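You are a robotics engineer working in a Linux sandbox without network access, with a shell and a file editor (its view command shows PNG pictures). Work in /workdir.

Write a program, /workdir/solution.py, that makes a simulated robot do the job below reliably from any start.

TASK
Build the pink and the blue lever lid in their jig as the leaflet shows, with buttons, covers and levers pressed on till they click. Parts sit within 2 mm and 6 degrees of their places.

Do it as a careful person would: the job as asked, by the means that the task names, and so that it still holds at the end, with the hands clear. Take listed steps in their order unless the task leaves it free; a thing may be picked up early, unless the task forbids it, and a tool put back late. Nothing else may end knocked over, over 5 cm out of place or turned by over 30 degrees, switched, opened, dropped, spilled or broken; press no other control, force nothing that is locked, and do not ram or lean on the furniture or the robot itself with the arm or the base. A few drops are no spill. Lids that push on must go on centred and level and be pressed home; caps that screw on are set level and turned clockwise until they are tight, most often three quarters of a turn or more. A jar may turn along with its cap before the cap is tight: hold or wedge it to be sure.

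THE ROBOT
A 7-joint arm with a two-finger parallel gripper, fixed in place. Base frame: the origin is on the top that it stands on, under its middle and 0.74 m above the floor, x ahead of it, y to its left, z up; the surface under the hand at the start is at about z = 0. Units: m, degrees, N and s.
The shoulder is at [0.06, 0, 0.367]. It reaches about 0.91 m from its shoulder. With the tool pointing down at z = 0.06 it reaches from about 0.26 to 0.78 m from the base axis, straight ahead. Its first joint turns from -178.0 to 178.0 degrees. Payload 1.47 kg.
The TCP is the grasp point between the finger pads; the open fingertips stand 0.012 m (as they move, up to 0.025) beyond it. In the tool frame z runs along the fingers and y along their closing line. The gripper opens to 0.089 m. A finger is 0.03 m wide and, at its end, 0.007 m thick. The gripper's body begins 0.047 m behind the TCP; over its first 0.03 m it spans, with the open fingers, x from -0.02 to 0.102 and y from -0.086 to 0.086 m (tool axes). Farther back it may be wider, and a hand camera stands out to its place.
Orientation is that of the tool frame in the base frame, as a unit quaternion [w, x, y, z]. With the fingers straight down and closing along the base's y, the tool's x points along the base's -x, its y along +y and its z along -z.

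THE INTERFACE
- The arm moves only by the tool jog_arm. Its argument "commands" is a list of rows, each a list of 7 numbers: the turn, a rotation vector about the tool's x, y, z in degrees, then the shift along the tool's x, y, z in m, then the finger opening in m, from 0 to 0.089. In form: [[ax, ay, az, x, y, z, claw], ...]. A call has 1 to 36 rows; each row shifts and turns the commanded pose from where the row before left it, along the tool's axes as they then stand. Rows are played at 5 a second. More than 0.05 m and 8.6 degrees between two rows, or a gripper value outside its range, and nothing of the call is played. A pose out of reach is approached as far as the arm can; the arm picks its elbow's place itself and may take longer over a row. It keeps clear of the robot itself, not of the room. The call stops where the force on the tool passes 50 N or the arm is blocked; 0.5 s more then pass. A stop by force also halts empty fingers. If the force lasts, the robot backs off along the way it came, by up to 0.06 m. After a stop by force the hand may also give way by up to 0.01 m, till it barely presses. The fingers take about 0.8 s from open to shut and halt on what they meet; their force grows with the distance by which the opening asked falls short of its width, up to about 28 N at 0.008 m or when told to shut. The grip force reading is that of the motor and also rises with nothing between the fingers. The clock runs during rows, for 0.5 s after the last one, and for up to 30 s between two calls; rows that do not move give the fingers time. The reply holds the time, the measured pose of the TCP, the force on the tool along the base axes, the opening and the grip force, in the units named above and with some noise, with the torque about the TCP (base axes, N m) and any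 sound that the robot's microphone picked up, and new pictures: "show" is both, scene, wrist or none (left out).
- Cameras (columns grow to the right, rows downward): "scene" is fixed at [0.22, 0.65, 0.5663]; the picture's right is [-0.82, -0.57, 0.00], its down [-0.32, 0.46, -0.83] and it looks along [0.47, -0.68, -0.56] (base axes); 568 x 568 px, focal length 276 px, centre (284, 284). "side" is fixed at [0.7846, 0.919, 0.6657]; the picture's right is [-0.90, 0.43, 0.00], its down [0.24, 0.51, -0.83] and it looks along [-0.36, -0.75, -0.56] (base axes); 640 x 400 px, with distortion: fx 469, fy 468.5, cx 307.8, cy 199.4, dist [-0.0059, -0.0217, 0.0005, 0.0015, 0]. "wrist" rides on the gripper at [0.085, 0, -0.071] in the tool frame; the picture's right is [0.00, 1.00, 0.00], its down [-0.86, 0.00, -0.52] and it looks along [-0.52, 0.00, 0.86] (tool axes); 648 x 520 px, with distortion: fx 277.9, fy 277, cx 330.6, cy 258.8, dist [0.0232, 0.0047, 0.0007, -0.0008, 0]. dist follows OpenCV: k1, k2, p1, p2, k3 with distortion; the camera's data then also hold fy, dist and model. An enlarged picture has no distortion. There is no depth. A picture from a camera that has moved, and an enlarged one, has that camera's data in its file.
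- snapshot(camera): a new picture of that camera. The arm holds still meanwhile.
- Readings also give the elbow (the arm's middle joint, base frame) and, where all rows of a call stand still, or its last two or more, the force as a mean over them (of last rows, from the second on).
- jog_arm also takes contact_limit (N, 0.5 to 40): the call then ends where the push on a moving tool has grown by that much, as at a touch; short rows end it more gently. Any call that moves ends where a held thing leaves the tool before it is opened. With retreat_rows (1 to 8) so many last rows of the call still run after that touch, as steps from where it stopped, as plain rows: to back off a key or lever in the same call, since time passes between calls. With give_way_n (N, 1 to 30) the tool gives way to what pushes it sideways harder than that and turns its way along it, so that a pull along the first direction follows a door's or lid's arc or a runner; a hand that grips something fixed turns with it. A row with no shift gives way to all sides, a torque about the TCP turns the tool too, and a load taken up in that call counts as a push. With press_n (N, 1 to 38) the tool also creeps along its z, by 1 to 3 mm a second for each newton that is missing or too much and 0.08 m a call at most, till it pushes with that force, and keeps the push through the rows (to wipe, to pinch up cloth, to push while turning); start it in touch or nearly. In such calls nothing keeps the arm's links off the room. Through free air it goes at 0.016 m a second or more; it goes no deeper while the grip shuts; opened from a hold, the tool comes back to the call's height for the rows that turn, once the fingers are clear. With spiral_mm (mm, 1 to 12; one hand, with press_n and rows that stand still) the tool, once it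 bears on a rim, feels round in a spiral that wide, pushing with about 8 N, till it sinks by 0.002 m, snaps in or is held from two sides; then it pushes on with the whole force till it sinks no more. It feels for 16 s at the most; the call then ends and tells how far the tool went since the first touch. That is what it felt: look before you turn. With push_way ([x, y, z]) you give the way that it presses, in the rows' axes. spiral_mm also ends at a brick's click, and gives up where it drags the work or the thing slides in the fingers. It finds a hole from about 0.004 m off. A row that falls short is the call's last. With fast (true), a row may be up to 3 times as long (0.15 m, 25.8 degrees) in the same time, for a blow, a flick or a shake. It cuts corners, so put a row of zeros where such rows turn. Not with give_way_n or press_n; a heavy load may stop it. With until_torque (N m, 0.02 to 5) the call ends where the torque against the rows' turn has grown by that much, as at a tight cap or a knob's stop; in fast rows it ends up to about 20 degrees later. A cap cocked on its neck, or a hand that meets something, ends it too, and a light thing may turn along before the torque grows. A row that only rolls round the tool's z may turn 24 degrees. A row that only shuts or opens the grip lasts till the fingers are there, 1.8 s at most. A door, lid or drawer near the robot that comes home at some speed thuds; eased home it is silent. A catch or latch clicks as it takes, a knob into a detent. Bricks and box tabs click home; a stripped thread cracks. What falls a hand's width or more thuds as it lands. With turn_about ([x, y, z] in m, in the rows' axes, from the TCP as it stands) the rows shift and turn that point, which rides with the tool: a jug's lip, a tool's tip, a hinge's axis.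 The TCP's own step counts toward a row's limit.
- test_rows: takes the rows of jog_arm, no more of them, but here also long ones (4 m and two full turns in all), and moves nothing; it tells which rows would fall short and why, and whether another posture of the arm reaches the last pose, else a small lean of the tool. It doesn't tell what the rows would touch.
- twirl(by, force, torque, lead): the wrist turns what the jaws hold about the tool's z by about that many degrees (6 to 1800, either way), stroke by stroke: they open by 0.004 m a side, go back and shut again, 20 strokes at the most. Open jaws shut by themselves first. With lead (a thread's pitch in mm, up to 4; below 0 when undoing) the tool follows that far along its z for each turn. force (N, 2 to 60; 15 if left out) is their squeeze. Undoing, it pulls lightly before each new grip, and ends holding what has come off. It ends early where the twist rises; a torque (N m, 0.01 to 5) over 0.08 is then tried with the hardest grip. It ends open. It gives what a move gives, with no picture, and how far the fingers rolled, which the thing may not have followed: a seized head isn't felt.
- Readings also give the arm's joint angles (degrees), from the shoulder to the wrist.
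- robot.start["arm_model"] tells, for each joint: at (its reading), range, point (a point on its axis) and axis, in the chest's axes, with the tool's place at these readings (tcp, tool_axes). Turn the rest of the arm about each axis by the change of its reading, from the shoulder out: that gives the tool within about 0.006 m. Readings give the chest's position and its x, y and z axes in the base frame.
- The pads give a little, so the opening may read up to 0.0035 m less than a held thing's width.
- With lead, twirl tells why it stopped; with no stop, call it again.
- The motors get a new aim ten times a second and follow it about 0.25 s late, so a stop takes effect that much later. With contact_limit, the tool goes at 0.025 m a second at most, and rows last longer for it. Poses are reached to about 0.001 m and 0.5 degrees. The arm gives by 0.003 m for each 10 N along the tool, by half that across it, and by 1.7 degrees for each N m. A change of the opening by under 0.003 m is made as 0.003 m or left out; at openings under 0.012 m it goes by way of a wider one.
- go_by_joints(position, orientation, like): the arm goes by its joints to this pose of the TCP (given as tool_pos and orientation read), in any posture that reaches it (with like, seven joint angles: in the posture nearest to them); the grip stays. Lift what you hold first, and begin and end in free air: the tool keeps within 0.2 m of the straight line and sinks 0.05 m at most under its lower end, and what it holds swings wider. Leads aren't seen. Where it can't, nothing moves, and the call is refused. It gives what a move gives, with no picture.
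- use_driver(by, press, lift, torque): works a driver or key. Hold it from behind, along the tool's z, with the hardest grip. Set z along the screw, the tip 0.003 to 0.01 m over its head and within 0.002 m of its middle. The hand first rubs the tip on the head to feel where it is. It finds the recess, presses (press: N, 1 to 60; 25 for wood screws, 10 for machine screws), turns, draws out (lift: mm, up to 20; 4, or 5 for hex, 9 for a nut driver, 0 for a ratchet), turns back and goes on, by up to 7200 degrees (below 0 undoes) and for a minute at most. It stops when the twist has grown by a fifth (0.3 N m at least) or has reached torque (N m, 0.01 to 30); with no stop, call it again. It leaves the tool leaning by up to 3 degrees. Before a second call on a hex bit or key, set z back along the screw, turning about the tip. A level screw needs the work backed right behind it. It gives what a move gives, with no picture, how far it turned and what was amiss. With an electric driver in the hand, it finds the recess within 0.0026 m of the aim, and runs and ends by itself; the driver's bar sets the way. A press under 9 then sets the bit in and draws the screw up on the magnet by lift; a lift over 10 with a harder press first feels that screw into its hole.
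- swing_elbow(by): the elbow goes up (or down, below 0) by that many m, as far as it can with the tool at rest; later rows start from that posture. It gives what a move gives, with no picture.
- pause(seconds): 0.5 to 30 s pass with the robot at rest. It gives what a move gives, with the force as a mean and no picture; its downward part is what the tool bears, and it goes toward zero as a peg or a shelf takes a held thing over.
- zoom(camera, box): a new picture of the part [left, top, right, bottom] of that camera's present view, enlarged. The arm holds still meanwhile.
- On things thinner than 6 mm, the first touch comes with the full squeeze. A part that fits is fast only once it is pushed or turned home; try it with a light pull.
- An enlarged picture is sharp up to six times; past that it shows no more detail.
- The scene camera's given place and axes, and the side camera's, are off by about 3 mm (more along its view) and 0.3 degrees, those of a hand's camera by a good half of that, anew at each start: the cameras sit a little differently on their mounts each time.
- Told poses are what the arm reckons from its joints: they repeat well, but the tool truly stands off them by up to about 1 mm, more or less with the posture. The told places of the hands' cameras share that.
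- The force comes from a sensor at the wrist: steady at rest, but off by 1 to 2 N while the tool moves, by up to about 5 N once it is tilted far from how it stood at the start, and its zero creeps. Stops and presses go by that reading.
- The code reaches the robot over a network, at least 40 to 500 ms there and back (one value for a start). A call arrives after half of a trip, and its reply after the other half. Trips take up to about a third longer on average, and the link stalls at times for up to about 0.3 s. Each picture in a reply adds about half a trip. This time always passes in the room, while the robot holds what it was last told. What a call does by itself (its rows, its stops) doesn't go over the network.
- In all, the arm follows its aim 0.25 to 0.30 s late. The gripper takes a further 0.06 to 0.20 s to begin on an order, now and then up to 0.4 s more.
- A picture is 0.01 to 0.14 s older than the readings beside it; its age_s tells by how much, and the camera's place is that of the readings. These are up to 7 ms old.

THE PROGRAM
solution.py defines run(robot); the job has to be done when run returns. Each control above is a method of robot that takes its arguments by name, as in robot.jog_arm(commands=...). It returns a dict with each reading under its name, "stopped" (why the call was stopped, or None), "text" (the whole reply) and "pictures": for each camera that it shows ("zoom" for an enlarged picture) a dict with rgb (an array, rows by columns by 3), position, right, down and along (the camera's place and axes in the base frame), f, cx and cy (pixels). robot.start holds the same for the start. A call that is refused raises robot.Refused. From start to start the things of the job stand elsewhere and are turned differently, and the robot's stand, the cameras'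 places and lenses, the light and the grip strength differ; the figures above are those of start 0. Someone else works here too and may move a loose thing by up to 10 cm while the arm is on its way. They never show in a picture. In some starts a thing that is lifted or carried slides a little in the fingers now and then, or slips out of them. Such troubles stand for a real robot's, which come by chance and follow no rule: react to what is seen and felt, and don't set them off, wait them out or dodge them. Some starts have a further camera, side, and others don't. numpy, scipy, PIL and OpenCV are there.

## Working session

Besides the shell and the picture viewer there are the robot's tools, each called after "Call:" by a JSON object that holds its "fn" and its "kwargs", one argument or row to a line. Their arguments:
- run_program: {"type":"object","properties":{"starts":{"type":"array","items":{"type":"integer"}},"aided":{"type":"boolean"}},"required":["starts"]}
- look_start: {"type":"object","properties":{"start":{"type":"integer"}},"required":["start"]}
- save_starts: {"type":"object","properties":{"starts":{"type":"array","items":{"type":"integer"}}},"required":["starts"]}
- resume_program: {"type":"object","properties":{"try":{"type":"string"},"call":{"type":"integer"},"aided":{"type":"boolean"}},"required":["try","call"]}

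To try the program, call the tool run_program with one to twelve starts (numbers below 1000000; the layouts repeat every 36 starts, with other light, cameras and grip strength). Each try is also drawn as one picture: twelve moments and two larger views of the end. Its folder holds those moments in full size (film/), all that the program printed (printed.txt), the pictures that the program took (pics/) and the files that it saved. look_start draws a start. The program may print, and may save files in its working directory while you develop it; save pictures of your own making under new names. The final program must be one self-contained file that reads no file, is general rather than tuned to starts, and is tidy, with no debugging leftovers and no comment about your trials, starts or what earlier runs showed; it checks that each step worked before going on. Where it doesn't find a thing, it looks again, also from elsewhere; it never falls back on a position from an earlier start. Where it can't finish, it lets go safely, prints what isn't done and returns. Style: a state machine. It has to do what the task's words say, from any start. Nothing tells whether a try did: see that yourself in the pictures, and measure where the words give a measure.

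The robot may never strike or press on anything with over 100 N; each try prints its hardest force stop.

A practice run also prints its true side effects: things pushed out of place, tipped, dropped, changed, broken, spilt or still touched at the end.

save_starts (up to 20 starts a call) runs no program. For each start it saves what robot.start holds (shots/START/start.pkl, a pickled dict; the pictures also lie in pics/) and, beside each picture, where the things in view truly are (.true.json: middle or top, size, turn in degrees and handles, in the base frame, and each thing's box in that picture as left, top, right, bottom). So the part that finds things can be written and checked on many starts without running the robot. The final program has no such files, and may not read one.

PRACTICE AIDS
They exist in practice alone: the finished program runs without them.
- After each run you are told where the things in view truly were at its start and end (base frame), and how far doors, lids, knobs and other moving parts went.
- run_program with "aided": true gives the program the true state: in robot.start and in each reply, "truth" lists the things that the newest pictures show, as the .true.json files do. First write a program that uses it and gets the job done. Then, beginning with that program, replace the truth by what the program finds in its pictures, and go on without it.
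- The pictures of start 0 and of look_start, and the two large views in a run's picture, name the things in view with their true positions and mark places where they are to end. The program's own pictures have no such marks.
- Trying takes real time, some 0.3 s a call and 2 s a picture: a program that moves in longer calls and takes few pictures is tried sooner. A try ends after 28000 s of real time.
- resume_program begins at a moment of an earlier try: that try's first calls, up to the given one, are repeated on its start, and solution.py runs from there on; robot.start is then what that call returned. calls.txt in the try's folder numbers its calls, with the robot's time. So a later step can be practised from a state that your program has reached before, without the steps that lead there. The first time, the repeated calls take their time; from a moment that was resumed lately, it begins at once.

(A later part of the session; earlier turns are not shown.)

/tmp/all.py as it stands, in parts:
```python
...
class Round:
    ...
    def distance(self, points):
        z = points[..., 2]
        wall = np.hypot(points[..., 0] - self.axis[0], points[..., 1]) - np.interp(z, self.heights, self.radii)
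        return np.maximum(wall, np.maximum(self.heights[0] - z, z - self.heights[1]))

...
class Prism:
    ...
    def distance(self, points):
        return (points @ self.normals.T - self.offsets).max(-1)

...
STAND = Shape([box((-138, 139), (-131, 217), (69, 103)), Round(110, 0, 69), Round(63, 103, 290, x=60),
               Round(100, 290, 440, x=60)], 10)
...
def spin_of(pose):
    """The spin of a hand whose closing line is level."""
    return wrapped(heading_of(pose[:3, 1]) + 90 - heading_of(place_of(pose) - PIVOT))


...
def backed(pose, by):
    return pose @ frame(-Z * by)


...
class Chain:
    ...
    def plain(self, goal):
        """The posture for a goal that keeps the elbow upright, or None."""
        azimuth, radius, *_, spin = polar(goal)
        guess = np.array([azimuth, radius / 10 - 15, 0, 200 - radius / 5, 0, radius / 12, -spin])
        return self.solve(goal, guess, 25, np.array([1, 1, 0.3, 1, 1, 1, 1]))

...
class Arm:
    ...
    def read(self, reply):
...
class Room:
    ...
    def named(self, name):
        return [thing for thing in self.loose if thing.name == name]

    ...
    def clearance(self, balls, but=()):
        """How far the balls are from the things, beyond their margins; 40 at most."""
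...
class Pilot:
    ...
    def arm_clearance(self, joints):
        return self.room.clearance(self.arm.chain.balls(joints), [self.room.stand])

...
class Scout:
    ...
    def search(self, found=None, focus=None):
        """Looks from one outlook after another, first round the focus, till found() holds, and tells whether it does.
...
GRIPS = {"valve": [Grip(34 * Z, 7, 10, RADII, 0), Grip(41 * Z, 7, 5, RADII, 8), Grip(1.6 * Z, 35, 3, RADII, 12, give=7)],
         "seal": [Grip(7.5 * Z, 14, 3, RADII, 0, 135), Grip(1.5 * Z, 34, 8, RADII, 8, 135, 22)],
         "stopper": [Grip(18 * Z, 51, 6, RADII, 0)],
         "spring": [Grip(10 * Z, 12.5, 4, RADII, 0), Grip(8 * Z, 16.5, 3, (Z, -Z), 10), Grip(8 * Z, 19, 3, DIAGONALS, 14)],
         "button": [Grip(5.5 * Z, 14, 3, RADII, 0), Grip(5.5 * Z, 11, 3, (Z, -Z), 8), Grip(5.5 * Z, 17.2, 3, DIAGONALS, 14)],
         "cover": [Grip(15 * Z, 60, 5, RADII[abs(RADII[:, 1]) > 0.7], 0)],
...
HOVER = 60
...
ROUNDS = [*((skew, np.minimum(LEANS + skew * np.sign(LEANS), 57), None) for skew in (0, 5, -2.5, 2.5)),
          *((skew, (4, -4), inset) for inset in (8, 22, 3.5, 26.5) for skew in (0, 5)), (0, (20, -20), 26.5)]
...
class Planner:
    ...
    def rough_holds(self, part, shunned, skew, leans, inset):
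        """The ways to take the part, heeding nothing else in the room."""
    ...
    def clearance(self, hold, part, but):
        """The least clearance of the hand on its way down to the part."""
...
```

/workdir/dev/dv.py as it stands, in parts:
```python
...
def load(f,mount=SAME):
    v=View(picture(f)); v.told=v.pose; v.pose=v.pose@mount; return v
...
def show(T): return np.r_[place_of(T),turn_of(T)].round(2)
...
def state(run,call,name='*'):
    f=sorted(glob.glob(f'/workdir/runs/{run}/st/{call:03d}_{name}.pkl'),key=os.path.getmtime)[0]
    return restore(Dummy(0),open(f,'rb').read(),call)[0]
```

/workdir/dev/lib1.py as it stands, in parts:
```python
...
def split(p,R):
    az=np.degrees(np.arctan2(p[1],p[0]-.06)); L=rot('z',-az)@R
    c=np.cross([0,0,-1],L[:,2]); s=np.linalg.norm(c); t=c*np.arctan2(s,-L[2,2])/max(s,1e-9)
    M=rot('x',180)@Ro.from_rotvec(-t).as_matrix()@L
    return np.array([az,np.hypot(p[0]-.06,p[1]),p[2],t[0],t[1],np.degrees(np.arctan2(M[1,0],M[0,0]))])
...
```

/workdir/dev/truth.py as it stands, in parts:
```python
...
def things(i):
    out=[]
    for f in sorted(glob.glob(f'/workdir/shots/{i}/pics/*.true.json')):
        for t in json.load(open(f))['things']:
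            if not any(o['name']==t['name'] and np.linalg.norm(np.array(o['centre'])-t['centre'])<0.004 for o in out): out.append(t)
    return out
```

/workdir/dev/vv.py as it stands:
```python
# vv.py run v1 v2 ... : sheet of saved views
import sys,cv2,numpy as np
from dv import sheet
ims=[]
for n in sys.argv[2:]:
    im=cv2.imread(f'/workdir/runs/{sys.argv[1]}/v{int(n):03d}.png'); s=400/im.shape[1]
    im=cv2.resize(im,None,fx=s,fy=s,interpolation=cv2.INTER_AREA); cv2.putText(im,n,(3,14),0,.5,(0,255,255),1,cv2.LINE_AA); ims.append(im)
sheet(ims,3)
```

```bash
cd /workdir/dev && sed -n 336,420p ../runs/058_start82/log.txt | sed -e 's/  */ /g' | cut -c1-220; grep -n "force" ../runs/058_start82/log.txt | grep '^[0-9]*:   t' | cut -c1-260
```

```text
STATE approach spring blue 403 s call 200
 t299.3 [ 41.7 423.1 118.3 3.4 -0.2 93.2] J [ 35. 15. 6. 139. 4. 27. -98.] F [ 0.2 -0. 0. ] g26.4 
 t302.0 [ 10.9 299.7 119.6 -3.1 19.6 8.9] J [ 14. 8. -2. 146. -3. 46. -5.] F [ 0. -0.2 -0.1] g26.4 
 t303.6 [ 10.8 144.2 91. -3.1 19.4 9. ] J [ 14. -10. -1. 177. -5. 33. -2.] F [ 0.7 -0.3 0.3] g26.4 
 t304.6 [ 10.8 144. 90.8 -3.2 19.6 8.9] J [ 14. -10. -1. 176. -5. 33. -2.] F [ 0.4 -0.3 0.4] g26.4 
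 view 39
 seen spring wire [ 160.9 12.2 0. -0. -0. -150. ] (189, 0.83, 1.0, 0.4) w4.0; doubts
plan spring [ 160.9 12.2 0. -0. -0. -150. ] [ 5.7 122.6 34.5 2. 19.9 -5.7] open 26.5 cost 6.2 True
 t313.6 [ 4.7 142.9 90.5 1.6 19.9 -4.7] J [ 9. -10. -6. 177. 0. 33. 3.] F [ 0. -0.2 0.5] g26.4 
 t314.6 [ 4.8 142.9 90.5 1.5 19.9 -4.5] J [ 9. -10. -6. 177. -0. 33. 3.] F [ 0.3 -0.1 0.3] g26.4 
 view 40
 seen spring wire [ 161.8 12.2 -0. -0. -0. -150. ] (190, 0.82, 1.0, 0.4) w4.0; doubts
plan spring [ 161.8 12.2 -0. -0. -0. -150. ] [ 5.7 123.5 34.5 2. 19.9 -5.7] open 26.5 cost 6.0 True
STATE grasp spring blue 434 s call 208
 t325.3 [ 5.8 123.3 34.3 1.9 19.8 -5.7] J [ 8. 12. 1. 177. 13. 11. -5.] F [ 0.3 -0.5 0.8] g26.4 
 t326.5 [ 5.9 126.1 37.7 2.3 19.8 -5.9] J [ 8. 11. 0. 176. 13. 13. -5.] F [0.6 0.5 3.3] g0.0 
grasped 0.0 [ 1.2 -0.7 -3.8 0.2 0.1 -0. ]
 t328.2 [ 5.7 125.5 37.3 2.1 19.9 -5.4] J [ 8. 11. -0. 176. 13. 13. -5.] F [ 0.3 -0.3 0.6] g26.8 
 t329.2 [ 5. 144. 91.1 1.8 19.8 -4.9] J [ 10. -10. -8. 176. -0. 33. 3.] F [ 0.4 -0.5 0.3] g26.8 
TROUBLE the fingers did not close on it 
STATE recover spring blue 441 s call 212
 t330.3 [ 5. 143.9 90.8 1.8 20.1 -4.8] J [ 10. -10. -8. 176. -0. 33. 3.] F [ 0.3 -0.4 0.1] g26.8 
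STATE choose spring blue 441 s call 213
plan spring [ 161.8 12.2 -0. -0. -0. -150. ] [ 10.7 122.2 34.5 -6.6 18.9 19.3] open 19.5 cost 13.8 True
STATE approach spring blue 450 s call 213
 t339.2 [ 13.6 141.7 90.5 -5.9 19.2 16.5] J [ 18. -10. -0. 177. -8. 33. -5.] F [ 0.1 -0.5 0.6] g18.7 
 t340.2 [ 13.5 141.7 90.5 -5.8 19.2 16.4] J [ 18. -10. -0. 177. -8. 33. -5.] F [ 0.3 -0.6 0.4] g18.7 
 view 41
 seen spring wire [ 159.1 10.1 -0. -0. -0. -150. ] (187, 0.82, 1.0, 0.41) w4.0; doubts
plan spring [ 159.1 10.1 -0. -0. -0. -150. ] [ 4.8 120.7 34.5 1.7 19.9 -4.8] open 26.5 cost 21.1 True
 t349.7 [ 3.9 141.4 90.6 1.6 20. -3.9] J [ 10. -10. -8. 177. -1. 33. 3.] F [0. 0.2 0.7] g26.8 
 t350.8 [ 4. 141.3 90.6 1.5 20. -3.9] J [ 10. -10. -8. 177. -1. 33. 3.] F [0.1 0.1 0.5] g26.8 
 view 42
 seen spring wire [ 159.1 10.3 -0. -0. -0. -150. ] (197, 0.87, 1.0, 0.4) w4.0; doubts
plan spring [ 159.1 10.3 -0. -0. -0. -150. ] [ 4.9 120.7 34.5 1.7 19.9 -4.9] open 26.5 cost 20.9 True
STATE grasp spring blue 482 s call 219
 t362.3 [ 4.9 120.3 33.9 1.8 20.1 -4.7] J [ 8. 12. 0. 177. 15. 11. -7.] F [ 0.1 -0.3 0.4] g26.8 
 t363.5 [ 5.1 123.4 36.3 2. 19.9 -5. ] J [ 9. 11. -1. 177. 14. 12. -7.] F [1.5 0.5 6. ] g0.0 
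grasped 0.0 [ 1.9 -0.7 -2.6 0.2 -0. -0.2]
 t365.2 [ 5.1 123.6 36.5 1.9 20.1 -5. ] J [ 9. 11. -1. 177. 14. 12. -6.] F [ 0.2 -0.1 0.4] g26.8 
 t366.2 [ 4. 140.4 90.5 1.5 20. -3.9] J [ 12. -10. -11. 177. -2. 33. 4.] F [ 0.3 -0.4 0. ] g26.8 
TROUBLE the fingers did not close on it 
STATE recover spring blue 488 s call 223
 t367.3 [ 4.1 141.4 91. 1.5 20.1 -4. ] J [ 12. -10. -11. 177. -2. 33. 4.] F [ 0.2 -0. 0.1] g26.8 
STATE choose spring blue 489 s call 224
plan spring [ 159.1 10.3 -0. -0. -0. -150. ] [ 4.9 120.7 34.5 1.7 19.9 -4.9] open 26.5 cost 34.9 True
STATE approach spring blue 501 s call 224
 t376.1 [ 4.1 141.3 91. 1.5 20.1 -4. ] J [ 12. -10. -11. 177. -2. 33. 4.] F [ 0.1 -0. 0.2] g26.8 
 view 43
 seen spring wire [ 152.9 17.6 -0. -0. -0. -150. ] (196, 0.9, 0.95, 0.39) w3.5; doubts
plan spring [ 152.9 17.6 -0. -0. -0. -150. ] [ 10.6 115.7 34.5 0.2 20. -0.6] open 26.5 cost 39.5 False
 t384.4 [ 10.4 136.3 90.7 0.2 20.2 -0.3] J [ 16. -11. -7. 178. -3. 33. 2.] F [ 0.2 -0.3 0.2] g26.8 
 t385.4 [ 10.4 136.2 90.6 0.3 20.2 -0.5] J [ 16. -11. -7. 178. -3. 33. 2.] F [ 0.2 -0.2 0.3] g26.8 
 view 44
 seen spring wire [ 153.1 17.4 0. -0. -0. -150. ] (195, 0.86, 0.99, 0.41) w3.9; doubts
plan spring [ 153.1 17.4 0. -0. -0. -150. ] [ 10.5 115.8 34.5 0.2 20. -0.5] open 26.5 cost 39.4 False
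STATE grasp spring blue 527 s call 229
 t395.9 [ 10.7 116. 34.4 0.4 20.2 -0.8] J [ 15. 12. -1. 178. 9. 10. -5.] F [0. 0. 0.4] g26.8 
 t397.0 [ 10.9 116.4 36.2 0.5 20.3 -0.9] J [ 15. 11. -2. 178. 9. 11. -5.] F [ 0.3 -0.2 3.2] g0.0 stopped in row 1: the force on the tool passed its limit at 50 N (the readings are from after the stop); the commanded pose
grasped 0.0 [-0.1 -0.9 -1.8 0.2 -0.3 -0. ]
 t398.2 [ 10.8 116.4 36.1 0.5 20.3 -0.9] J [ 15. 11. -2. 178. 9. 11. -5.] F [0.4 0.2 1.2] g26.8 
 t399.2 [ 10.9 137.6 92.1 0.5 20.1 -0.9] J [ 18. -11. -10. 178. -4. 34. 3.] F [ 0.4 -0.1 0.1] g26.8 
TROUBLE the fingers did not close on it 
STATE recover spring blue 533 s call 233
 t400.3 [ 10.7 137.7 92.1 0.4 20.3 -0.8] J [ 18. -11. -10. 177. -4. 34. 3.] F [ 0.2 -0. 0.3] g26.8 
STATE choose spring blue 534 s call 234
plan spring [ 153.1 17.4 0. -0. -0. -150. ] [ 10.5 115.8 34.5 0.2 20. -0.5] open 26.5 cost 53.4 False
STATE approach spring blue 543 s call 234
 t408.0 [ 10.4 136.3 91. 0.3 20.3 -0.5] J [ 18. -11. -10. 178. -4. 34. 2.] F [ 0.2 -0.2 0.3] g26.8 
 t409.0 [ 10.4 136.6 91.1 0.3 20.3 -0.5] J [ 18. -11. -10. 178. -4. 34. 2.] F [0.2 0. 0.2] g26.8 
 view 45
 seen spring wire [ 152.7 -2.1 5.8 15.7 -119.3 -119.3] (76, 0.35, 1.0, 0.36) w4.0; doubts
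 t412.8 [ 10.2 280. 131.8 0.1 0.1 -0.3] J [ 18. -10. -9. 167. -4. 23. 3.] F [ 0.1 0.1 -0.1] g26.8 
 t414.2 [-17. 280. 131. 0.2 0.1 26.8] J [-16. -10. -1. 167. -0. 23. -27.] F [0.4 0.1 0. ] g26.8 
 t415.6 [-16.8 152.5 101.1 -9.2 17.8 26.6] J [-16. -13. 7. 176. -9. 36. -11.] F [ 0.6 -0.2 0.3] g26.8 
 t416.7 [-16.9 152.9 101.4 -9.1 17.7 26.7] J [-16. -13. 7. 176. -9. 36. -11.] F [ 0.4 -0.1 0.4] g26.8 
 view 46
 coil [152.4 8. -0. 0. 0. 90. ] -0.01 0.03; [ 154.5 -1.4 5.8 20.5 -116.4 -116.4] 0.35 0.31;
 t420.2 [-16.9 280.9 131.5 -0. -0. 26.9] J [-15. -10. -2. 167. -1. 23. -26.] F [ 0.7 -0.2 0.4] g26.8 
 t421.5 [ 10.5 280.1 131.1 -0.2 0.1 -0.5] J [ 10. -10. 1. 167. -0. 23. 1.] F [ 0.2 0.1 -0.1] g26.8 
 t423.1 [ 10.4 135.7 90.6 0.1 20.2 -0.4] J [ 10. -11. 1. 178. 0. 33. 0.] F [ 0.4 0.2 -0.1] g26.8 
STATE choose spring blue 568 s call 245
TROUBLE the hand cannot get at it 
STATE recover spring blue 585 s call 245
 t444.4 [ 10.4 136.6 90.9 0. 20.2 -0.4] J [ 10. -11. 1. 178. 0. 33. 0.] F [0.4 0. 0.3] g26.8 
101:   t123.7 [ 42.  423.9  60.4   0.2   0.2  82.7] J [ 42.  25.  -0. 138.   1.  18. -84.] F [-0.3  0.2  0.1] g6.7  stopped in row 9: the force on the tool changed by as much as was asked; the commanded pose now lies on the row's line, as far along as the tool
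142:   t154.8 [ 40.8 313.5  60.    0.3  -0.2  84.2] J [ 38.  14.   2. 160.  -3.   6. -83.] F [0.4 0.3 0.6] g6.7  stopped in row 9: the force on the tool changed by as much as was asked; the commanded pose now lies on the row's line, as far along as the tool go
180:   t179.3 [ 41.5 424.4  79.  -14.7  -0.9  93.4] J [ 48.  22.  -3. 136. -33.  25. -59.] F [ 0.   0.  -0.2] g13.9  stopped in row 8: the force on the tool changed by as much as was asked; the commanded pose now lies on the row's line, as far along as the too
254:   t238.7 [ 42.  423.7  54.2   0.2  -0.1  93.3] J [ 41.  26.   1. 138.  -1.  16. -92.] F [0.  0.  0.4] g50.8  stopped in row 18: the force on the tool changed by as much as was asked; the commanded pose now lies on the row's line, as far along as the tool 
290:   t264.3 [ 40.9 314.1  54.    0.1   0.1  94. ] J [ 33.  16.   5. 159. -12.   5. -85.] F [-0.1  0.2 -0.5] g50.4  stopped in row 17: the force on the tool changed by as much as was asked; the commanded pose now lies on the row's line, as far along as the to
394:   t397.0 [ 10.9 116.4  36.2   0.5  20.3  -0.9] J [ 15.  11.  -2. 178.   9.  11.  -5.] F [ 0.3 -0.2  3.2] g0.0  stopped in row 1: the force on the tool passed its limit at 50 N (the readings are from after the stop); the commanded pose is now the measured 
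```

```bash
cd /workdir/dev && python3 vv.py 058_start82 39 40 41 43 45 48
```

```text
(no output)
```

View /tmp/a.png

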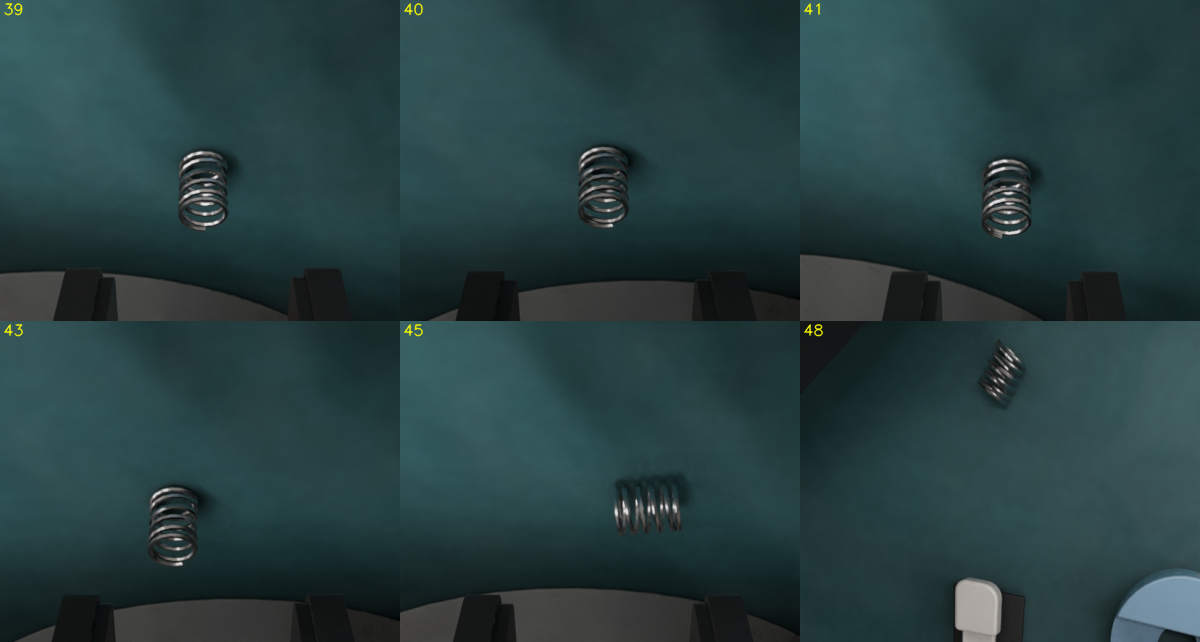

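```bash
cd /workdir/dev && cat smoke.py; cat dv.py | head -40; ls; ls ../runs/058_start82 | grep -v '^v[0-9]' ; ls ../runs/058_start82/st | tail -32 | tr '\n' ' '; ls ../shots | wc -l
```

```text
from dv import *
j=state('026_start24',150,'insert')
j.pilot.load=None
for t in j.room.loose: t.rivals=[]
for name,kind in KINDS.items():
    if name=='rest': continue
    for lie in kind.lies:
        t=time.time()
        part=Thing(name,kind.shape,lying(kind.shape,lie,40,np.array([420,250,0.])))
        j.room.loose=[part]
        stage=[s for s in STAGES if s.part==name][0]
        seat=frame(place_of(j.jig.pose@frame(55*X))+Z*stage.seat,Z*(heading_of(j.jig.pose[:3,0])-90))
        hold,direct=j.planner.plan(part,seat,[],False)
        out=''
        if hold:
            load=replace(part,pose=hold.held); j.room.loose=[]
            pose=j.planner.resting(load,hold.grip.width,j.scout.spots,seat)
            put=replace(load,pose=pose@load.pose)
            out='lean %.0f askew %.0f grip %d -> lean %.0f tilt %.0f drop %.1f'%(np.degrees(np.arcsin(hold.pose[2,0])),askew(hold.held),[g is hold.grip for g in GRIPS[name]].index(True),np.degrees(np.arcsin(pose[2,0])),tilt_of(put.pose),put.corners[:,2].min())
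        print(name,lie,direct,out,'%.1f s'%(time.time()-t))
import json,glob,sys,pickle,time,os
_src=''.join(open(f).read() for f in sorted(glob.glob('/workdir/dev/src/*.py')))
exec(compile(_src,'/tmp/all.py','exec')); open('/tmp/all.py','w').write(_src)
np.set_printoptions(precision=2,suppress=True,linewidth=200)
def picture(f):
    j=json.load(open(f.replace('.png','.json'))); j['rgb']=cv2.imread(f)[...,::-1].copy()
    return j
def load(f,mount=SAME):
    v=View(picture(f)); v.told=v.pose; v.pose=v.pose@mount; return v
def overlay(view,items,sc=1.0,text=None,col=(0,255,0)):
    im=cv2.resize(view.rgb[...,::-1],None,fx=sc,fy=sc,interpolation=cv2.INTER_AREA if sc<1 else cv2.INTER_CUBIC).copy()
    items=[t if isinstance(t,Thing) else Thing('',*t) for t in items]
    for k,t in enumerate(items):
        P,n=sight_lines(view,t.shape,t.pose,[it for j,it in enumerate(items) if j!=k])
        for u in view.project(P): cv2.circle(im,tuple(int(a) for a in ((u+.5)*sc-.5)*16),9,col,-1,cv2.LINE_AA,4)
    if text: cv2.putText(im,str(text),(3,14),0,.5,(0,255,255),1,cv2.LINE_AA)
    return im
def sheet(ims,cols=3,out='/tmp/a.png'):
    h=max(i.shape[0] for i in ims); w=max(i.shape[1] for i in ims); cols=min(cols,len(ims))
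    S=np.zeros((h*((len(ims)+cols-1)//cols),w*cols,3),np.uint8)
    for k,i in enumerate(ims): S[k//cols*h:k//cols*h+i.shape[0],k%cols*w:k%cols*w+i.shape[1]]=i
    cv2.imwrite(out,S)
def show(T): return np.r_[place_of(T),turn_of(T)].round(2)
CAM=np.eye(4); CAM[:3,:3]=Rotation.from_matrix(np.array([[0,1,0],[-0.8563,0,-0.5165],[-0.5165,0,0.8563]]).T).as_matrix(); CAM[:3,3]=(85,0,-71)
def hand_of(v): return v.told@inverse(CAM)
def trace(*a): pass
def start(i): return pickle.load(open(f'/workdir/shots/{i}/start.pkl','rb'))
class Dummy:
    class Refused(Exception): pass
    def __init__(s,i): s.start=start(i)
def saved(f):
    d=pickle.load(open(f.replace('.png','.pkl'),'rb')); d['rgb']=cv2.imread(f)[...,::-1].copy()
    v=View(d,d['pose'],[Thing('hand',hand_shape(round(d['gap'])),d['hand'])]); v.hand=d['hand']; v.gap=d['gap']; v.name=f; return v
_d=open('/workdir/dev/dbg.py').read(); _keep=(show,trace)
exec(_d[:_d.index('def run(')]); show,trace=_keep
def note(*a): print(*a)
def state(run,call,name='*'):
    f=sorted(glob.glob(f'/workdir/runs/{run}/st/{call:03d}_{name}.pkl'),key=os.path.getmtime)[0]
    return restore(Dummy(0),open(f,'rb').read(),call)[0]
against.py
build.py
buttons.pkl
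dbg.py
dv.py
e1.py
e2.py
e3.py
e4.py
e5.py
ed.py
falses.py
heldre.py
heldstat.py
jigs.pkl
leaf.py
leaf2.py
leaflets.pkl
lg.sh
lib0.py
lib1.py
meas.py
mk_spring.py
mont.py
p1.py
p2.py
p3.py
p4.py
p5.py
plan.py
reg.py
slips.py
slips2.py
smoke.py
spring_data.pkl
spring_rows.pkl
src
src_026
src_030
src_034
src_036
src_040
src_052
stat.py
survey_main.py
t1.py
t10.py
t11.py
t12.py
t13.py
t14.py
t15.py
t16.py
t17.py
t18.py
t19.py
t2.py
t20.py
t21.py
t3.py
t30.py
t31.py
t32.py
t33.pkl
t33.py
t34.py
t35.pkl
t35.py
t36.py
t37.py
t38.py
t39.py
t4.py
t40.py
t41.py
t42.py
t43.py
t44.pkl
t44.py
t45.py
t46.py
t47.pkl
t47.py
t48.py
t49.py
t5.py
t50.py
t51.py
t52.py
t53.py
t54.py
t55.py
t6.py
t7.py
t8.py
t9.py
tm.py
toss.py
truth.py
tt.py
tune.py
vv.py
x1.py
x2.py
x_drag.py
x_drop.py
x_flip.py
x_seal.py
x_toss.py
calls.txt
film
film.png
log.txt
pics
printed.txt
solution.py
st
191_line_up.pkl 193_insert.pkl 196_release.pkl 200_approach.pkl 200_choose.pkl 200_next_step.pkl 208_grasp.pkl 212_recover.pkl 213_approach.pkl 213_choose.pkl 219_grasp.pkl 223_recover.pkl 224_approach.pkl 224_choose.pkl 229_grasp.pkl 233_recover.pkl 234_approach.pkl 234_choose.pkl 245_choose.pkl 245_recover.pkl 246_choose.pkl 251_inspect.pkl 261_choose.pkl 261_recover.pkl 262_choose.pkl 266_inspect.pkl 276_choose.pkl 276_recover.pkl 277_choose.pkl 281_inspect.pkl 291_choose.pkl 291_give_up.pkl 18
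```

```bash
cd /workdir/dev && cat > t56.py <<'E'
from dv import *
from collections import Counter
j=state('058_start82',245,'choose')
print(j.arm.chain.low,j.arm.chain.high)
for t in j.room.loose: print(t.name,show(t.pose),t.weight)
part=[t for t in j.room.named('spring')][0]
print(part.pose[:3,2])
P=j.planner
for but in ([],j.room.named('cover'),j.room.loose):
  c=Counter()
  for hold in P.rough_holds(part,(),*ROUNDS[0]):
    lean=round(np.degrees(np.arcsin(hold.pose[2,0])))
    cl=P.clearance(hold,part,but)
    ps=[j.arm.chain.plain(p) for p in (hold.pose,backed(hold.pose,HOVER))]
    r='noik' if any(p is None for p in ps) else 'j7' if max(abs(p[6]) for p in ps)>162 else 'arm' if min(j.pilot.arm_clearance(p) for p in ps)<=3 else 'ok'
    if r=='ok' or (abs(spin_of(hold.pose))<60 and lean<-20): c[(lean,round(spin_of(hold.pose)),[g is hold.grip for g in GRIPS['spring']].index(True),r,round(cl))]+=1
  print(len(but),sorted(c.items()))
E
python3 t56.py
```

```text
[-169. -110. -169.   36. -169.  -89. -169.] [169. 112. 169. 179. 169. 172. 169.]
cover [732.2 318.9  -0.    0.    0.   88.8] 1.6070175685833314
button [  85.5 -141.3    0.     0.     0.     0. ] 1.3298867744624148
cover [272.6   7.3  -0.    0.    0.   42.3] 1.5009551021057257
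lever [224.  -76.3   5.1  -3.6  -4.4 -42.6] 1.3616008679271345
rest [225.6 -66.9   0.    0.    0.  -43.5] 0.14449597385581586
lever [599.6 479.9  -2.5  -1.1  -7.9  14. ] 1.639389452254225
rest [647.8 355.4   0.    0.    0.  135.1] 1.3685532927941184
button [502.4 280.9   0.    0.    0.    0. ] 1.3842701954862757
spring [ 154.5   -1.4    5.8   20.5 -116.4 -116.4] 4.0
[-0.3  0.9  0. ]
0 [((-28, -29, 2, 'ok', -16), 6), ((-28, -28, 2, 'ok', -16), 12), ((-28, 16, 1, 'ok', -11), 6), ((-28, 60, 2, 'ok', -24), 4), ((-28, 61, 2, 'ok', -24), 4)]
2 [((-28, -29, 2, 'ok', -16), 6), ((-28, -28, 2, 'ok', -16), 12), ((-28, 16, 1, 'ok', -11), 6), ((-28, 60, 2, 'ok', -24), 4), ((-28, 61, 2, 'ok', -24), 4)]
9 [((-28, -29, 2, 'ok', -16), 6), ((-28, -28, 2, 'ok', -16), 12), ((-28, 16, 1, 'ok', -11), 6), ((-28, 60, 2, 'ok', -24), 4), ((-28, 61, 2, 'ok', -24), 4)]
```

Call:
{"fn": "save_starts", "kwargs": {
  "starts": [5000,5001,5002,5003,5004,5005,5006,5007,5008,5009,5010,5011,5012,5013,5014,5015,5016,5017,5018,5019]
}}

```text
shots/5000: start.pkl, pics/000_scene.true.json, pics/000_wrist.true.json, pics/000_side.true.json
shots/5001: start.pkl, pics/000_scene.true.json, pics/000_wrist.true.json, pics/000_side.true.json
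shots/5002: start.pkl, pics/000_scene.true.json, pics/000_wrist.true.json, pics/000_side.true.json
shots/5003: start.pkl, pics/000_scene.true.json, pics/000_wrist.true.json, pics/000_side.true.json
shots/5004: start.pkl, pics/000_scene.true.json, pics/000_wrist.true.json, pics/000_side.true.json
shots/5005: start.pkl, pics/000_scene.true.json, pics/000_wrist.true.json, pics/000_side.true.json
shots/5006: start.pkl, pics/000_scene.true.json, pics/000_wrist.true.json, pics/000_side.true.json
shots/5007: start.pkl, pics/000_scene.true.json, pics/000_wrist.true.json, pics/000_side.true.json
shots/5008: start.pkl, pics/000_scene.true.json, pics/000_wrist.true.json, pics/000_side.true.json
shots/5009: start.pkl, pics/000_scene.true.json, pics/000_wrist.true.json, pics/000_side.true.json
shots/5010: start.pkl, pics/000_scene.true.json, pics/000_wrist.true.json, pics/000_side.true.json
shots/5011: start.pkl, pics/000_scene.true.json, pics/000_wrist.true.json, pics/000_side.true.json
shots/5012: start.pkl, pics/000_scene.true.json, pics/000_wrist.true.json, pics/000_side.true.json
shots/5013: start.pkl, pics/000_scene.true.json, pics/000_wrist.true.json, pics/000_side.true.json
shots/5014: start.pkl, pics/000_scene.true.json, pics/000_wrist.true.json, pics/000_side.true.json
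shots/5015: start.pkl, pics/000_scene.true.json, pics/000_wrist.true.json, pics/000_side.true.json
shots/5016: start.pkl, pics/000_scene.true.json, pics/000_wrist.true.json, pics/000_side.true.json
shots/5017: start.pkl, pics/000_scene.true.json, pics/000_wrist.true.json, pics/000_side.true.json
shots/5018: start.pkl, pics/000_scene.true.json, pics/000_wrist.true.json, pics/000_side.true.json
shots/5019: start.pkl, pics/000_scene.true.json, pics/000_wrist.true.json, pics/000_side.true.json
```

```bash
cd /workdir/dev; cat truth.py; cat plan.py | head -60; ls ../shots | tr '\n' ' '; ls ../shots/5000 ../shots/5000/pics; python3 -c "
import json,glob
f=glob.glob('/workdir/shots/5000/pics/*scene.true.json')[0]; d=json.load(open(f)); print(type(d), json.dumps(d)[:900])"
```

```text
import json,glob,numpy as np
def things(i):
    out=[]
    for f in sorted(glob.glob(f'/workdir/shots/{i}/pics/*.true.json')):
        for t in json.load(open(f))['things']:
            if not any(o['name']==t['name'] and np.linalg.norm(np.array(o['centre'])-t['centre'])<0.004 for o in out): out.append(t)
    return out
from dv import *
from truth import things
ims=[]
for i in range(18):
    im=np.full((480,480,3),255,np.uint8)
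    def px(p): return (int(240-p[1]*.36),int(360-p[0]*.36))
    for r in (210,710): cv2.circle(im,px((60,0)),int(r*.36),(200,200,200),1)
    cv2.rectangle(im,px((145,205)),px((-145,-130)),(0,0,0),1)
    for t in things(i):
        c=np.array(t['centre'])*1000; s=np.array(t['size'])*1000
        R=turned(Z,t['yaw'])
        P=[c+moved(R,(a*s[0]/2,b*s[1]/2,0)) for a,b in((1,1),(1,-1),(-1,-1),(-1,1))]
        col={'lid valve':(0,150,0),'valve seal':(0,120,255),'lid stopper':(255,0,255),'valve spring':(0,0,0),'valve button':(0,0,255),'lid cover':(255,0,0),'lid lever':(150,150,0)}.get(t['name'],(100,100,100))
        cv2.polylines(im,[np.array([px(p) for p in P])],True,col,1)
    cv2.putText(im,str(i),(3,20),0,.7,(0,0,0),2)
    ims.append(im[:440])
sheet(ims,6)
0 1 10 11 12 13 14 15 16 17 2 3 4 5 5000 5001 5002 5003 5004 5005 5006 5007 5008 5009 5010 5011 5012 5013 5014 5015 5016 5017 5018 5019 6 7 8 9 ../shots/5000:
pics
start.pkl

../shots/5000/pics:
000_scene.json
000_scene.png
000_scene.true.json
000_side.json
000_side.png
000_side.true.json
000_wrist.json
000_wrist.png
000_wrist.true.json
<class 'dict'> {"time_s": 0.0, "things": [{"name": "lid valve", "centre": [0.54, 0.195, 0.023], "size": [0.035, 0.035, 0.046], "yaw": -44.0, "tilt": 0, "foot_top_z": [0.0, 0.046], "box": [248, 332, 263, 351]}, {"name": "valve seal", "centre": [0.516, 0.348, 0.006], "size": [0.034, 0.034, 0.011], "yaw": -11.0, "tilt": 0, "foot_top_z": [0.0, 0.011], "box": [206, 391, 223, 408]}, {"name": "lid stopper", "centre": [0.625, 0.507, 0.012], "size": [0.051, 0.051, 0.024], "yaw": -84.0, "tilt": 0, "foot_top_z": [0.0, 0.024], "box": [91, 411, 126, 444]}, {"name": "valve spring", "centre": [0.584, 0.247, 0.008], "size": [0.013, 0.012, 0.016], "yaw": 135.0, "tilt": 0, "foot_top_z": [0.0, 0.017]}, {"name":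 "lid valve", "centre": [0.348, -0.15, 0.023], "size": [0.035, 0.035, 0.046], "yaw": 121.0, "tilt": 0, "foot_top_z": [0.0, 0.046], "box": [382, 286, 395, 303]}, {"name": "valve seal", "centre": [0.154, -0.084, 0.00
```

```bash
cd /workdir/dev && cat > t57.py <<'E'
from dv import *
from truth import things
import re
pts=[]
seen=set()
for d in sorted(glob.glob('/workdir/runs/*_start*')):
    s=int(d.split('start')[1])
    fs=sorted(glob.glob(d+'/st/*_choose.pkl'))
    if s in seen or not fs or int(os.path.basename(fs[0])[:3])>110 or int(os.path.basename(d)[:3])<34: continue
    try: j=restore_quick(fs[0]) if False else None
    except Exception: pass
    txt=open(d+'/log.txt').read()
    got=[]
    for m in re.finditer(r'STATE next_step|STATE find_bench',txt):
        k=re.search(r'\nplan (\w+) \[\s*(\S+)\s+(\S+)',txt[m.end():])
        if k: got.append((k[1],float(k[2]),float(k[3]),s))
    if len(got)>=5: seen.add(s); pts+=got
print(len(seen),len(pts))
for i in range(5000,5020):
    for t in things(i):
        if t['name']!='leaflet': pts.append((t['name'].split()[1],t['centre'][0]*1000,t['centre'][1]*1000,i))
def dist(p): return STAND.distance(np.array([p[1],p[2],85.]))
pts.sort(key=dist)
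for p in pts[:40]: print(p[0],round(p[1]),round(p[2]),p[3],round(float(dist(p))),round(np.hypot(p[1]-60,p[2])))
print(len(pts))
pts.sort(key=lambda p:-np.hypot(p[1]-60,p[2]))
for p in pts[:10]: print(p[0],round(p[1]),round(p[2]),p[3],round(np.hypot(p[1]-60,p[2])))
im=np.full((700,700,3),255,np.uint8)
px=lambda x,y:(int(350-y*.45),int(550-x*.45))
cv2.rectangle(im,px(139,217),px(-138,-131),(0,0,0),1)
for p in pts: cv2.circle(im,px(p[1],p[2]),2,(0,0,255),-1)
cv2.imwrite('/tmp/a.png',im)
E
python3 t57.py
```

```text
52 714
button 86 -141 46 10 143
seal 152 -82 32 14 124
spring 100 -145 57 14 150
seal 154 -84 5000 15 126
seal 157 -110 60 18 147
seal 158 -61 64 19 115
spring 162 12 5014 23 103
spring 162 13 82 23 103
spring 163 13 46 24 104
cover 168 128 63 29 168
cover 169 128 27 30 168
lever 170 -110 59 31 155
valve 104 -164 76 32 169
valve 172 -104 41 33 153
valve 104 -164 5008 33 170
valve 104 -164 40 33 170
valve 173 -104 5009 34 154
valve 174 -105 77 35 155
seal 138 -168 56 37 185
seal 177 25 5017 38 120
seal 178 24 49 38 120
spring 180 227 49 41 257
spring 182 227 5017 43 258
spring 184 80 41 45 147
spring 185 79 5009 46 148
spring 186 78 77 47 149
button 188 -51 43 49 138
button 189 -51 79 50 139
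button 189 -51 5011 50 139
spring 195 -7 5016 56 135
spring 196 -6 48 57 136
stopper 197 183 56 58 229
button 199 -101 58 60 172
button 204 26 60 65 146
cover 183 -197 59 66 232
cover 207 109 5000 68 183
lever 209 -6 65 70 149
seal 218 -107 62 79 191
cover 222 -65 5015 83 175
cover 224 -64 47 85 176
989
cover 741 437 58 809
spring 442 712 73 807
spring 442 711 5005 807
spring 442 710 37 806
valve 813 280 34 803
valve 813 278 5002 803
valve 813 277 70 802
seal 665 521 5017 798
seal 663 521 49 797
valve 845 114 58 793
```

View /tmp/a.png

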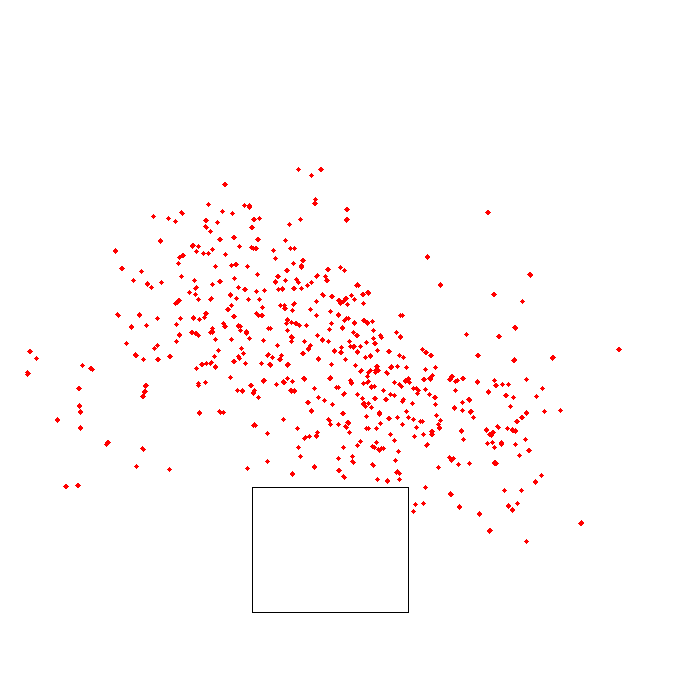

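```bash
cd /workdir/dev && grep -l "26.5" t*.py x*.py; diff <(grep -A3 '^ROUNDS' src_052/h_holding.py) <(grep -A3 '^ROUNDS' src/h_holding.py); for f in t51.py t52.py t53.py t54.py; do echo "== $f"; head -c 900 $f; done; grep -H "^plan" ../runs/05[0-8]_start*/log.txt | sed -e 's/  */ /g' | awk '{n=0; for(i=1;i<=NF;i++) if($i=="open") n=i; a=$(n-3); b=$(n-2); gsub(/[\[\]]/,"",a); gsub(/[\[\]]/,"",b); l=sqrt(a*a+b*b); if(l>19.7&&l<20.3) print}' | cut -c1-200 | head -30
```

```text
t52.py
2c2
<           *((skew, (4, -4), inset) for inset in (8, 22, 3.5, 26.5) for skew in (0, 5))]
---
>           *((skew, (4, -4), inset) for inset in (8, 22, 3.5, 26.5) for skew in (0, 5)), (0, (20, -20), 26.5)]
== t51.py
from dv import *
def cover(cuts):
    return Shape([Round(30, 0, 26.8), Prism([(14.4, -7.6), (29, -7.6), (33.9, 0), (29, 7.6), (14.4, 7.6)], 18, 26.8),
               Round(30, 0, 18), box((-29, 14.4), (-7.6, 7.6), (18, 26.8), cut=True),
               box((-31, -28), (-7.6, 7.6), (18, 28), cut=True), *cuts], 2)
S=[COVER,cover([Round(9,13.8,18,cut=True),Round(22.4,0,13.8,cut=True),Round(26.6,0,4.5,25.9,cut=True)]),
 cover([Round(9,14,18,cut=True),Round(22.4,0,14,cut=True),Round(26.7,0,4.6,26,cut=True)]),
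 cover([Round(9,14,18,cut=True),Round(22.4,0,14,cut=True),Round(26.4,0,4.6,cut=True)])]
for n,xy in ((55,(643.4,27.2)),(57,(515.7,-.1)),(58,(515.7,-.1)),(59,(515.7,-.1)),(60,(515.7,-.1))):
    v=saved(f'/workdir/runs/036_start43/v{n:03d}.png'); out=[]
    for s in S:
        F=[max((fit(s,frame((*xy,z),Z*h)@turned(Y,t),[v],(1.5,1.5,0,0,0,8)) for h in range(0,360,30)),key=lambda f:f.suppo== t52.py
from dv import *
job=state('054_start63',871,'choose')
part=[t for t in job.room.loose if t.name=='cover' and t.colour=='pink'][0]; print(show(part.pose))
P=job.planner; pil=job.pilot
for ways in ((0,(-28,),None),(0,(-34,),None),(0,(-38,),None),(0,(-28,-20),3.5),(0,(-28,-20),8),(0,(-20,-14),26.5),(0,(56,),None)):
    rough=list(P.rough_holds(part,(),*ways))
    C=np.array([P.clearance(h,part,()) for h in rough])
    good=[(h,c) for h,c in zip(rough,C) if c>-3 and c!=-1]
    print(ways,len(rough),np.sort(C[C!=-1])[-4:])
    for h,c in sorted(good,key=lambda p:-p[1])[:5]:
        j=job.arm.chain.plain(h.pose); b=hand_balls(67); b=b[b[:,2]<-45]
        print('  ',polar(h.pose),h.opening,round(c,1),pil.reaches(h.pose),pil.reaches(backed(h.pose,HOVER)),None if j is None else j.round(),'low',(moved(h.pose,b[:,:3])[:,2]-b[:,3]).min().round(1))
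== t53.py
from dv import *
ims=[]
A=frame((493.6,298.7,7),(6.3,89.8,-6.3)); B=frame((503.5,297.2,7),(-123,8.8,123))
for n in (115,116,117,118,125,126):
    v=saved(f'/workdir/runs/056_start62/v{n:03d}.png')
    for P in (A,B):
        f=fit(BUTTON,P,[v],(1.5,1.5,0,0,0,8)); mid=moved(P,BUTTON.middle); h=int(13*v.scale(mid)); sc=130/h
        im=overlay(v,[(BUTTON,f.pose)],sc); c=(v.project(mid)+.5)*sc
        im=cv2.getRectSubPix(im,(260,260),tuple(map(float,c))); cv2.putText(im,'%d %.2f %d %.0f'%(n,f.support,f.seen,(f.support-.3)*f.seen),(3,14),0,.5,(0,255,255),1); ims.append(im)
sheet(ims,4)
== t54.py
from dv import *
A=frame((493.6,298.7,7),(6.3,89.8,-6.3)); B=frame((503.5,297.2,7),(-123,8.8,123))
for z in (None,7.5,7.6,7.8,8.0):
    S=Shape(BUTTON.pieces,1,None if z is None else Round(7,z,z).edges(2))
    out=[]
    for ns in ((115,116),(117,118),(119,120),(121,122),(125,126)):
        V=[saved(f'/workdir/runs/056_start62/v{n:03d}.png') for n in ns]
        out.append([round((f.support-.3)*f.seen) for f in (fit(S,P,V,(1.5,1.5,0,0,0,8)) for P in (A,B))])
    print(z,out)
    if z:
      S=Shape(BUTTON.pieces,1,Round(7,z-.15,z+.15).edges(1)); out=[]
      for ns in ((115,116),(117,118),(119,120),(121,122),(125,126)):
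        V=[saved(f'/workdir/runs/056_start62/v{n:03d}.png') for n in ns]
        out.append([round((f.support-.3)*f.seen) for f in (fit(S,P,V,(1.5,1.5,0,0,0,8)) for P in (A,B))])
      print(z,'two',out)
../runs/057_start69/log.txt:plan stopper [ 636.1 -160.2 25.5 111.4 28.1 -111.4] [ -18.1 571.4 45.7 14.5 -13.8 -133.6] open 65 cost 27.2 False
../runs/057_start69/log.txt:plan stopper [ 636.8 -159.9 25.5 111.4 28.2 -111.4] [-18.1 572.1 45.7 14.5 -13.8 46.5] open 65 cost 28.2 False
../runs/058_start75/log.txt:plan lever [ 343.4 -345.2 0.8 7.3 -3.8 150.4] [-49.4 472.2 27. -0. -0. 20. ] open 31.8 cost 1.4 True
../runs/058_start82/log.txt:plan spring [162.2 12.8 0. 0. 0. 60. ] [ 9.3 123.7 34.5 -3.7 19.7 10.7] open 26.5 cost 7.3 True
../runs/058_start82/log.txt:plan spring [ 160.9 12.2 0. -0. -0. -150. ] [ 5.7 122.6 34.5 2. 19.9 -5.7] open 26.5 cost 6.2 True
../runs/058_start82/log.txt:plan spring [ 161.8 12.2 -0. -0. -0. -150. ] [ 5.7 123.5 34.5 2. 19.9 -5.7] open 26.5 cost 6.0 True
../runs/058_start82/log.txt:plan spring [ 161.8 12.2 -0. -0. -0. -150. ] [ 10.7 122.2 34.5 -6.6 18.9 19.3] open 19.5 cost 13.8 True
../runs/058_start82/log.txt:plan spring [ 159.1 10.1 -0. -0. -0. -150. ] [ 4.8 120.7 34.5 1.7 19.9 -4.8] open 26.5 cost 21.1 True
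../runs/058_start82/log.txt:plan spring [ 159.1 10.3 -0. -0. -0. -150. ] [ 4.9 120.7 34.5 1.7 19.9 -4.9] open 26.5 cost 20.9 True
../runs/058_start82/log.txt:plan spring [ 159.1 10.3 -0. -0. -0. -150. ] [ 4.9 120.7 34.5 1.7 19.9 -4.9] open 26.5 cost 34.9 True
../runs/058_start82/log.txt:plan spring [ 152.9 17.6 -0. -0. -0. -150. ] [ 10.6 115.7 34.5 0.2 20. -0.6] open 26.5 cost 39.5 False
../runs/058_start82/log.txt:plan spring [ 153.1 17.4 0. -0. -0. -150. ] [ 10.5 115.8 34.5 0.2 20. -0.5] open 26.5 cost 39.4 False
../runs/058_start82/log.txt:plan spring [ 153.1 17.4 0. -0. -0. -150. ] [ 10.5 115.8 34.5 0.2 20. -0.5] open 26.5 cost 53.4 False
```

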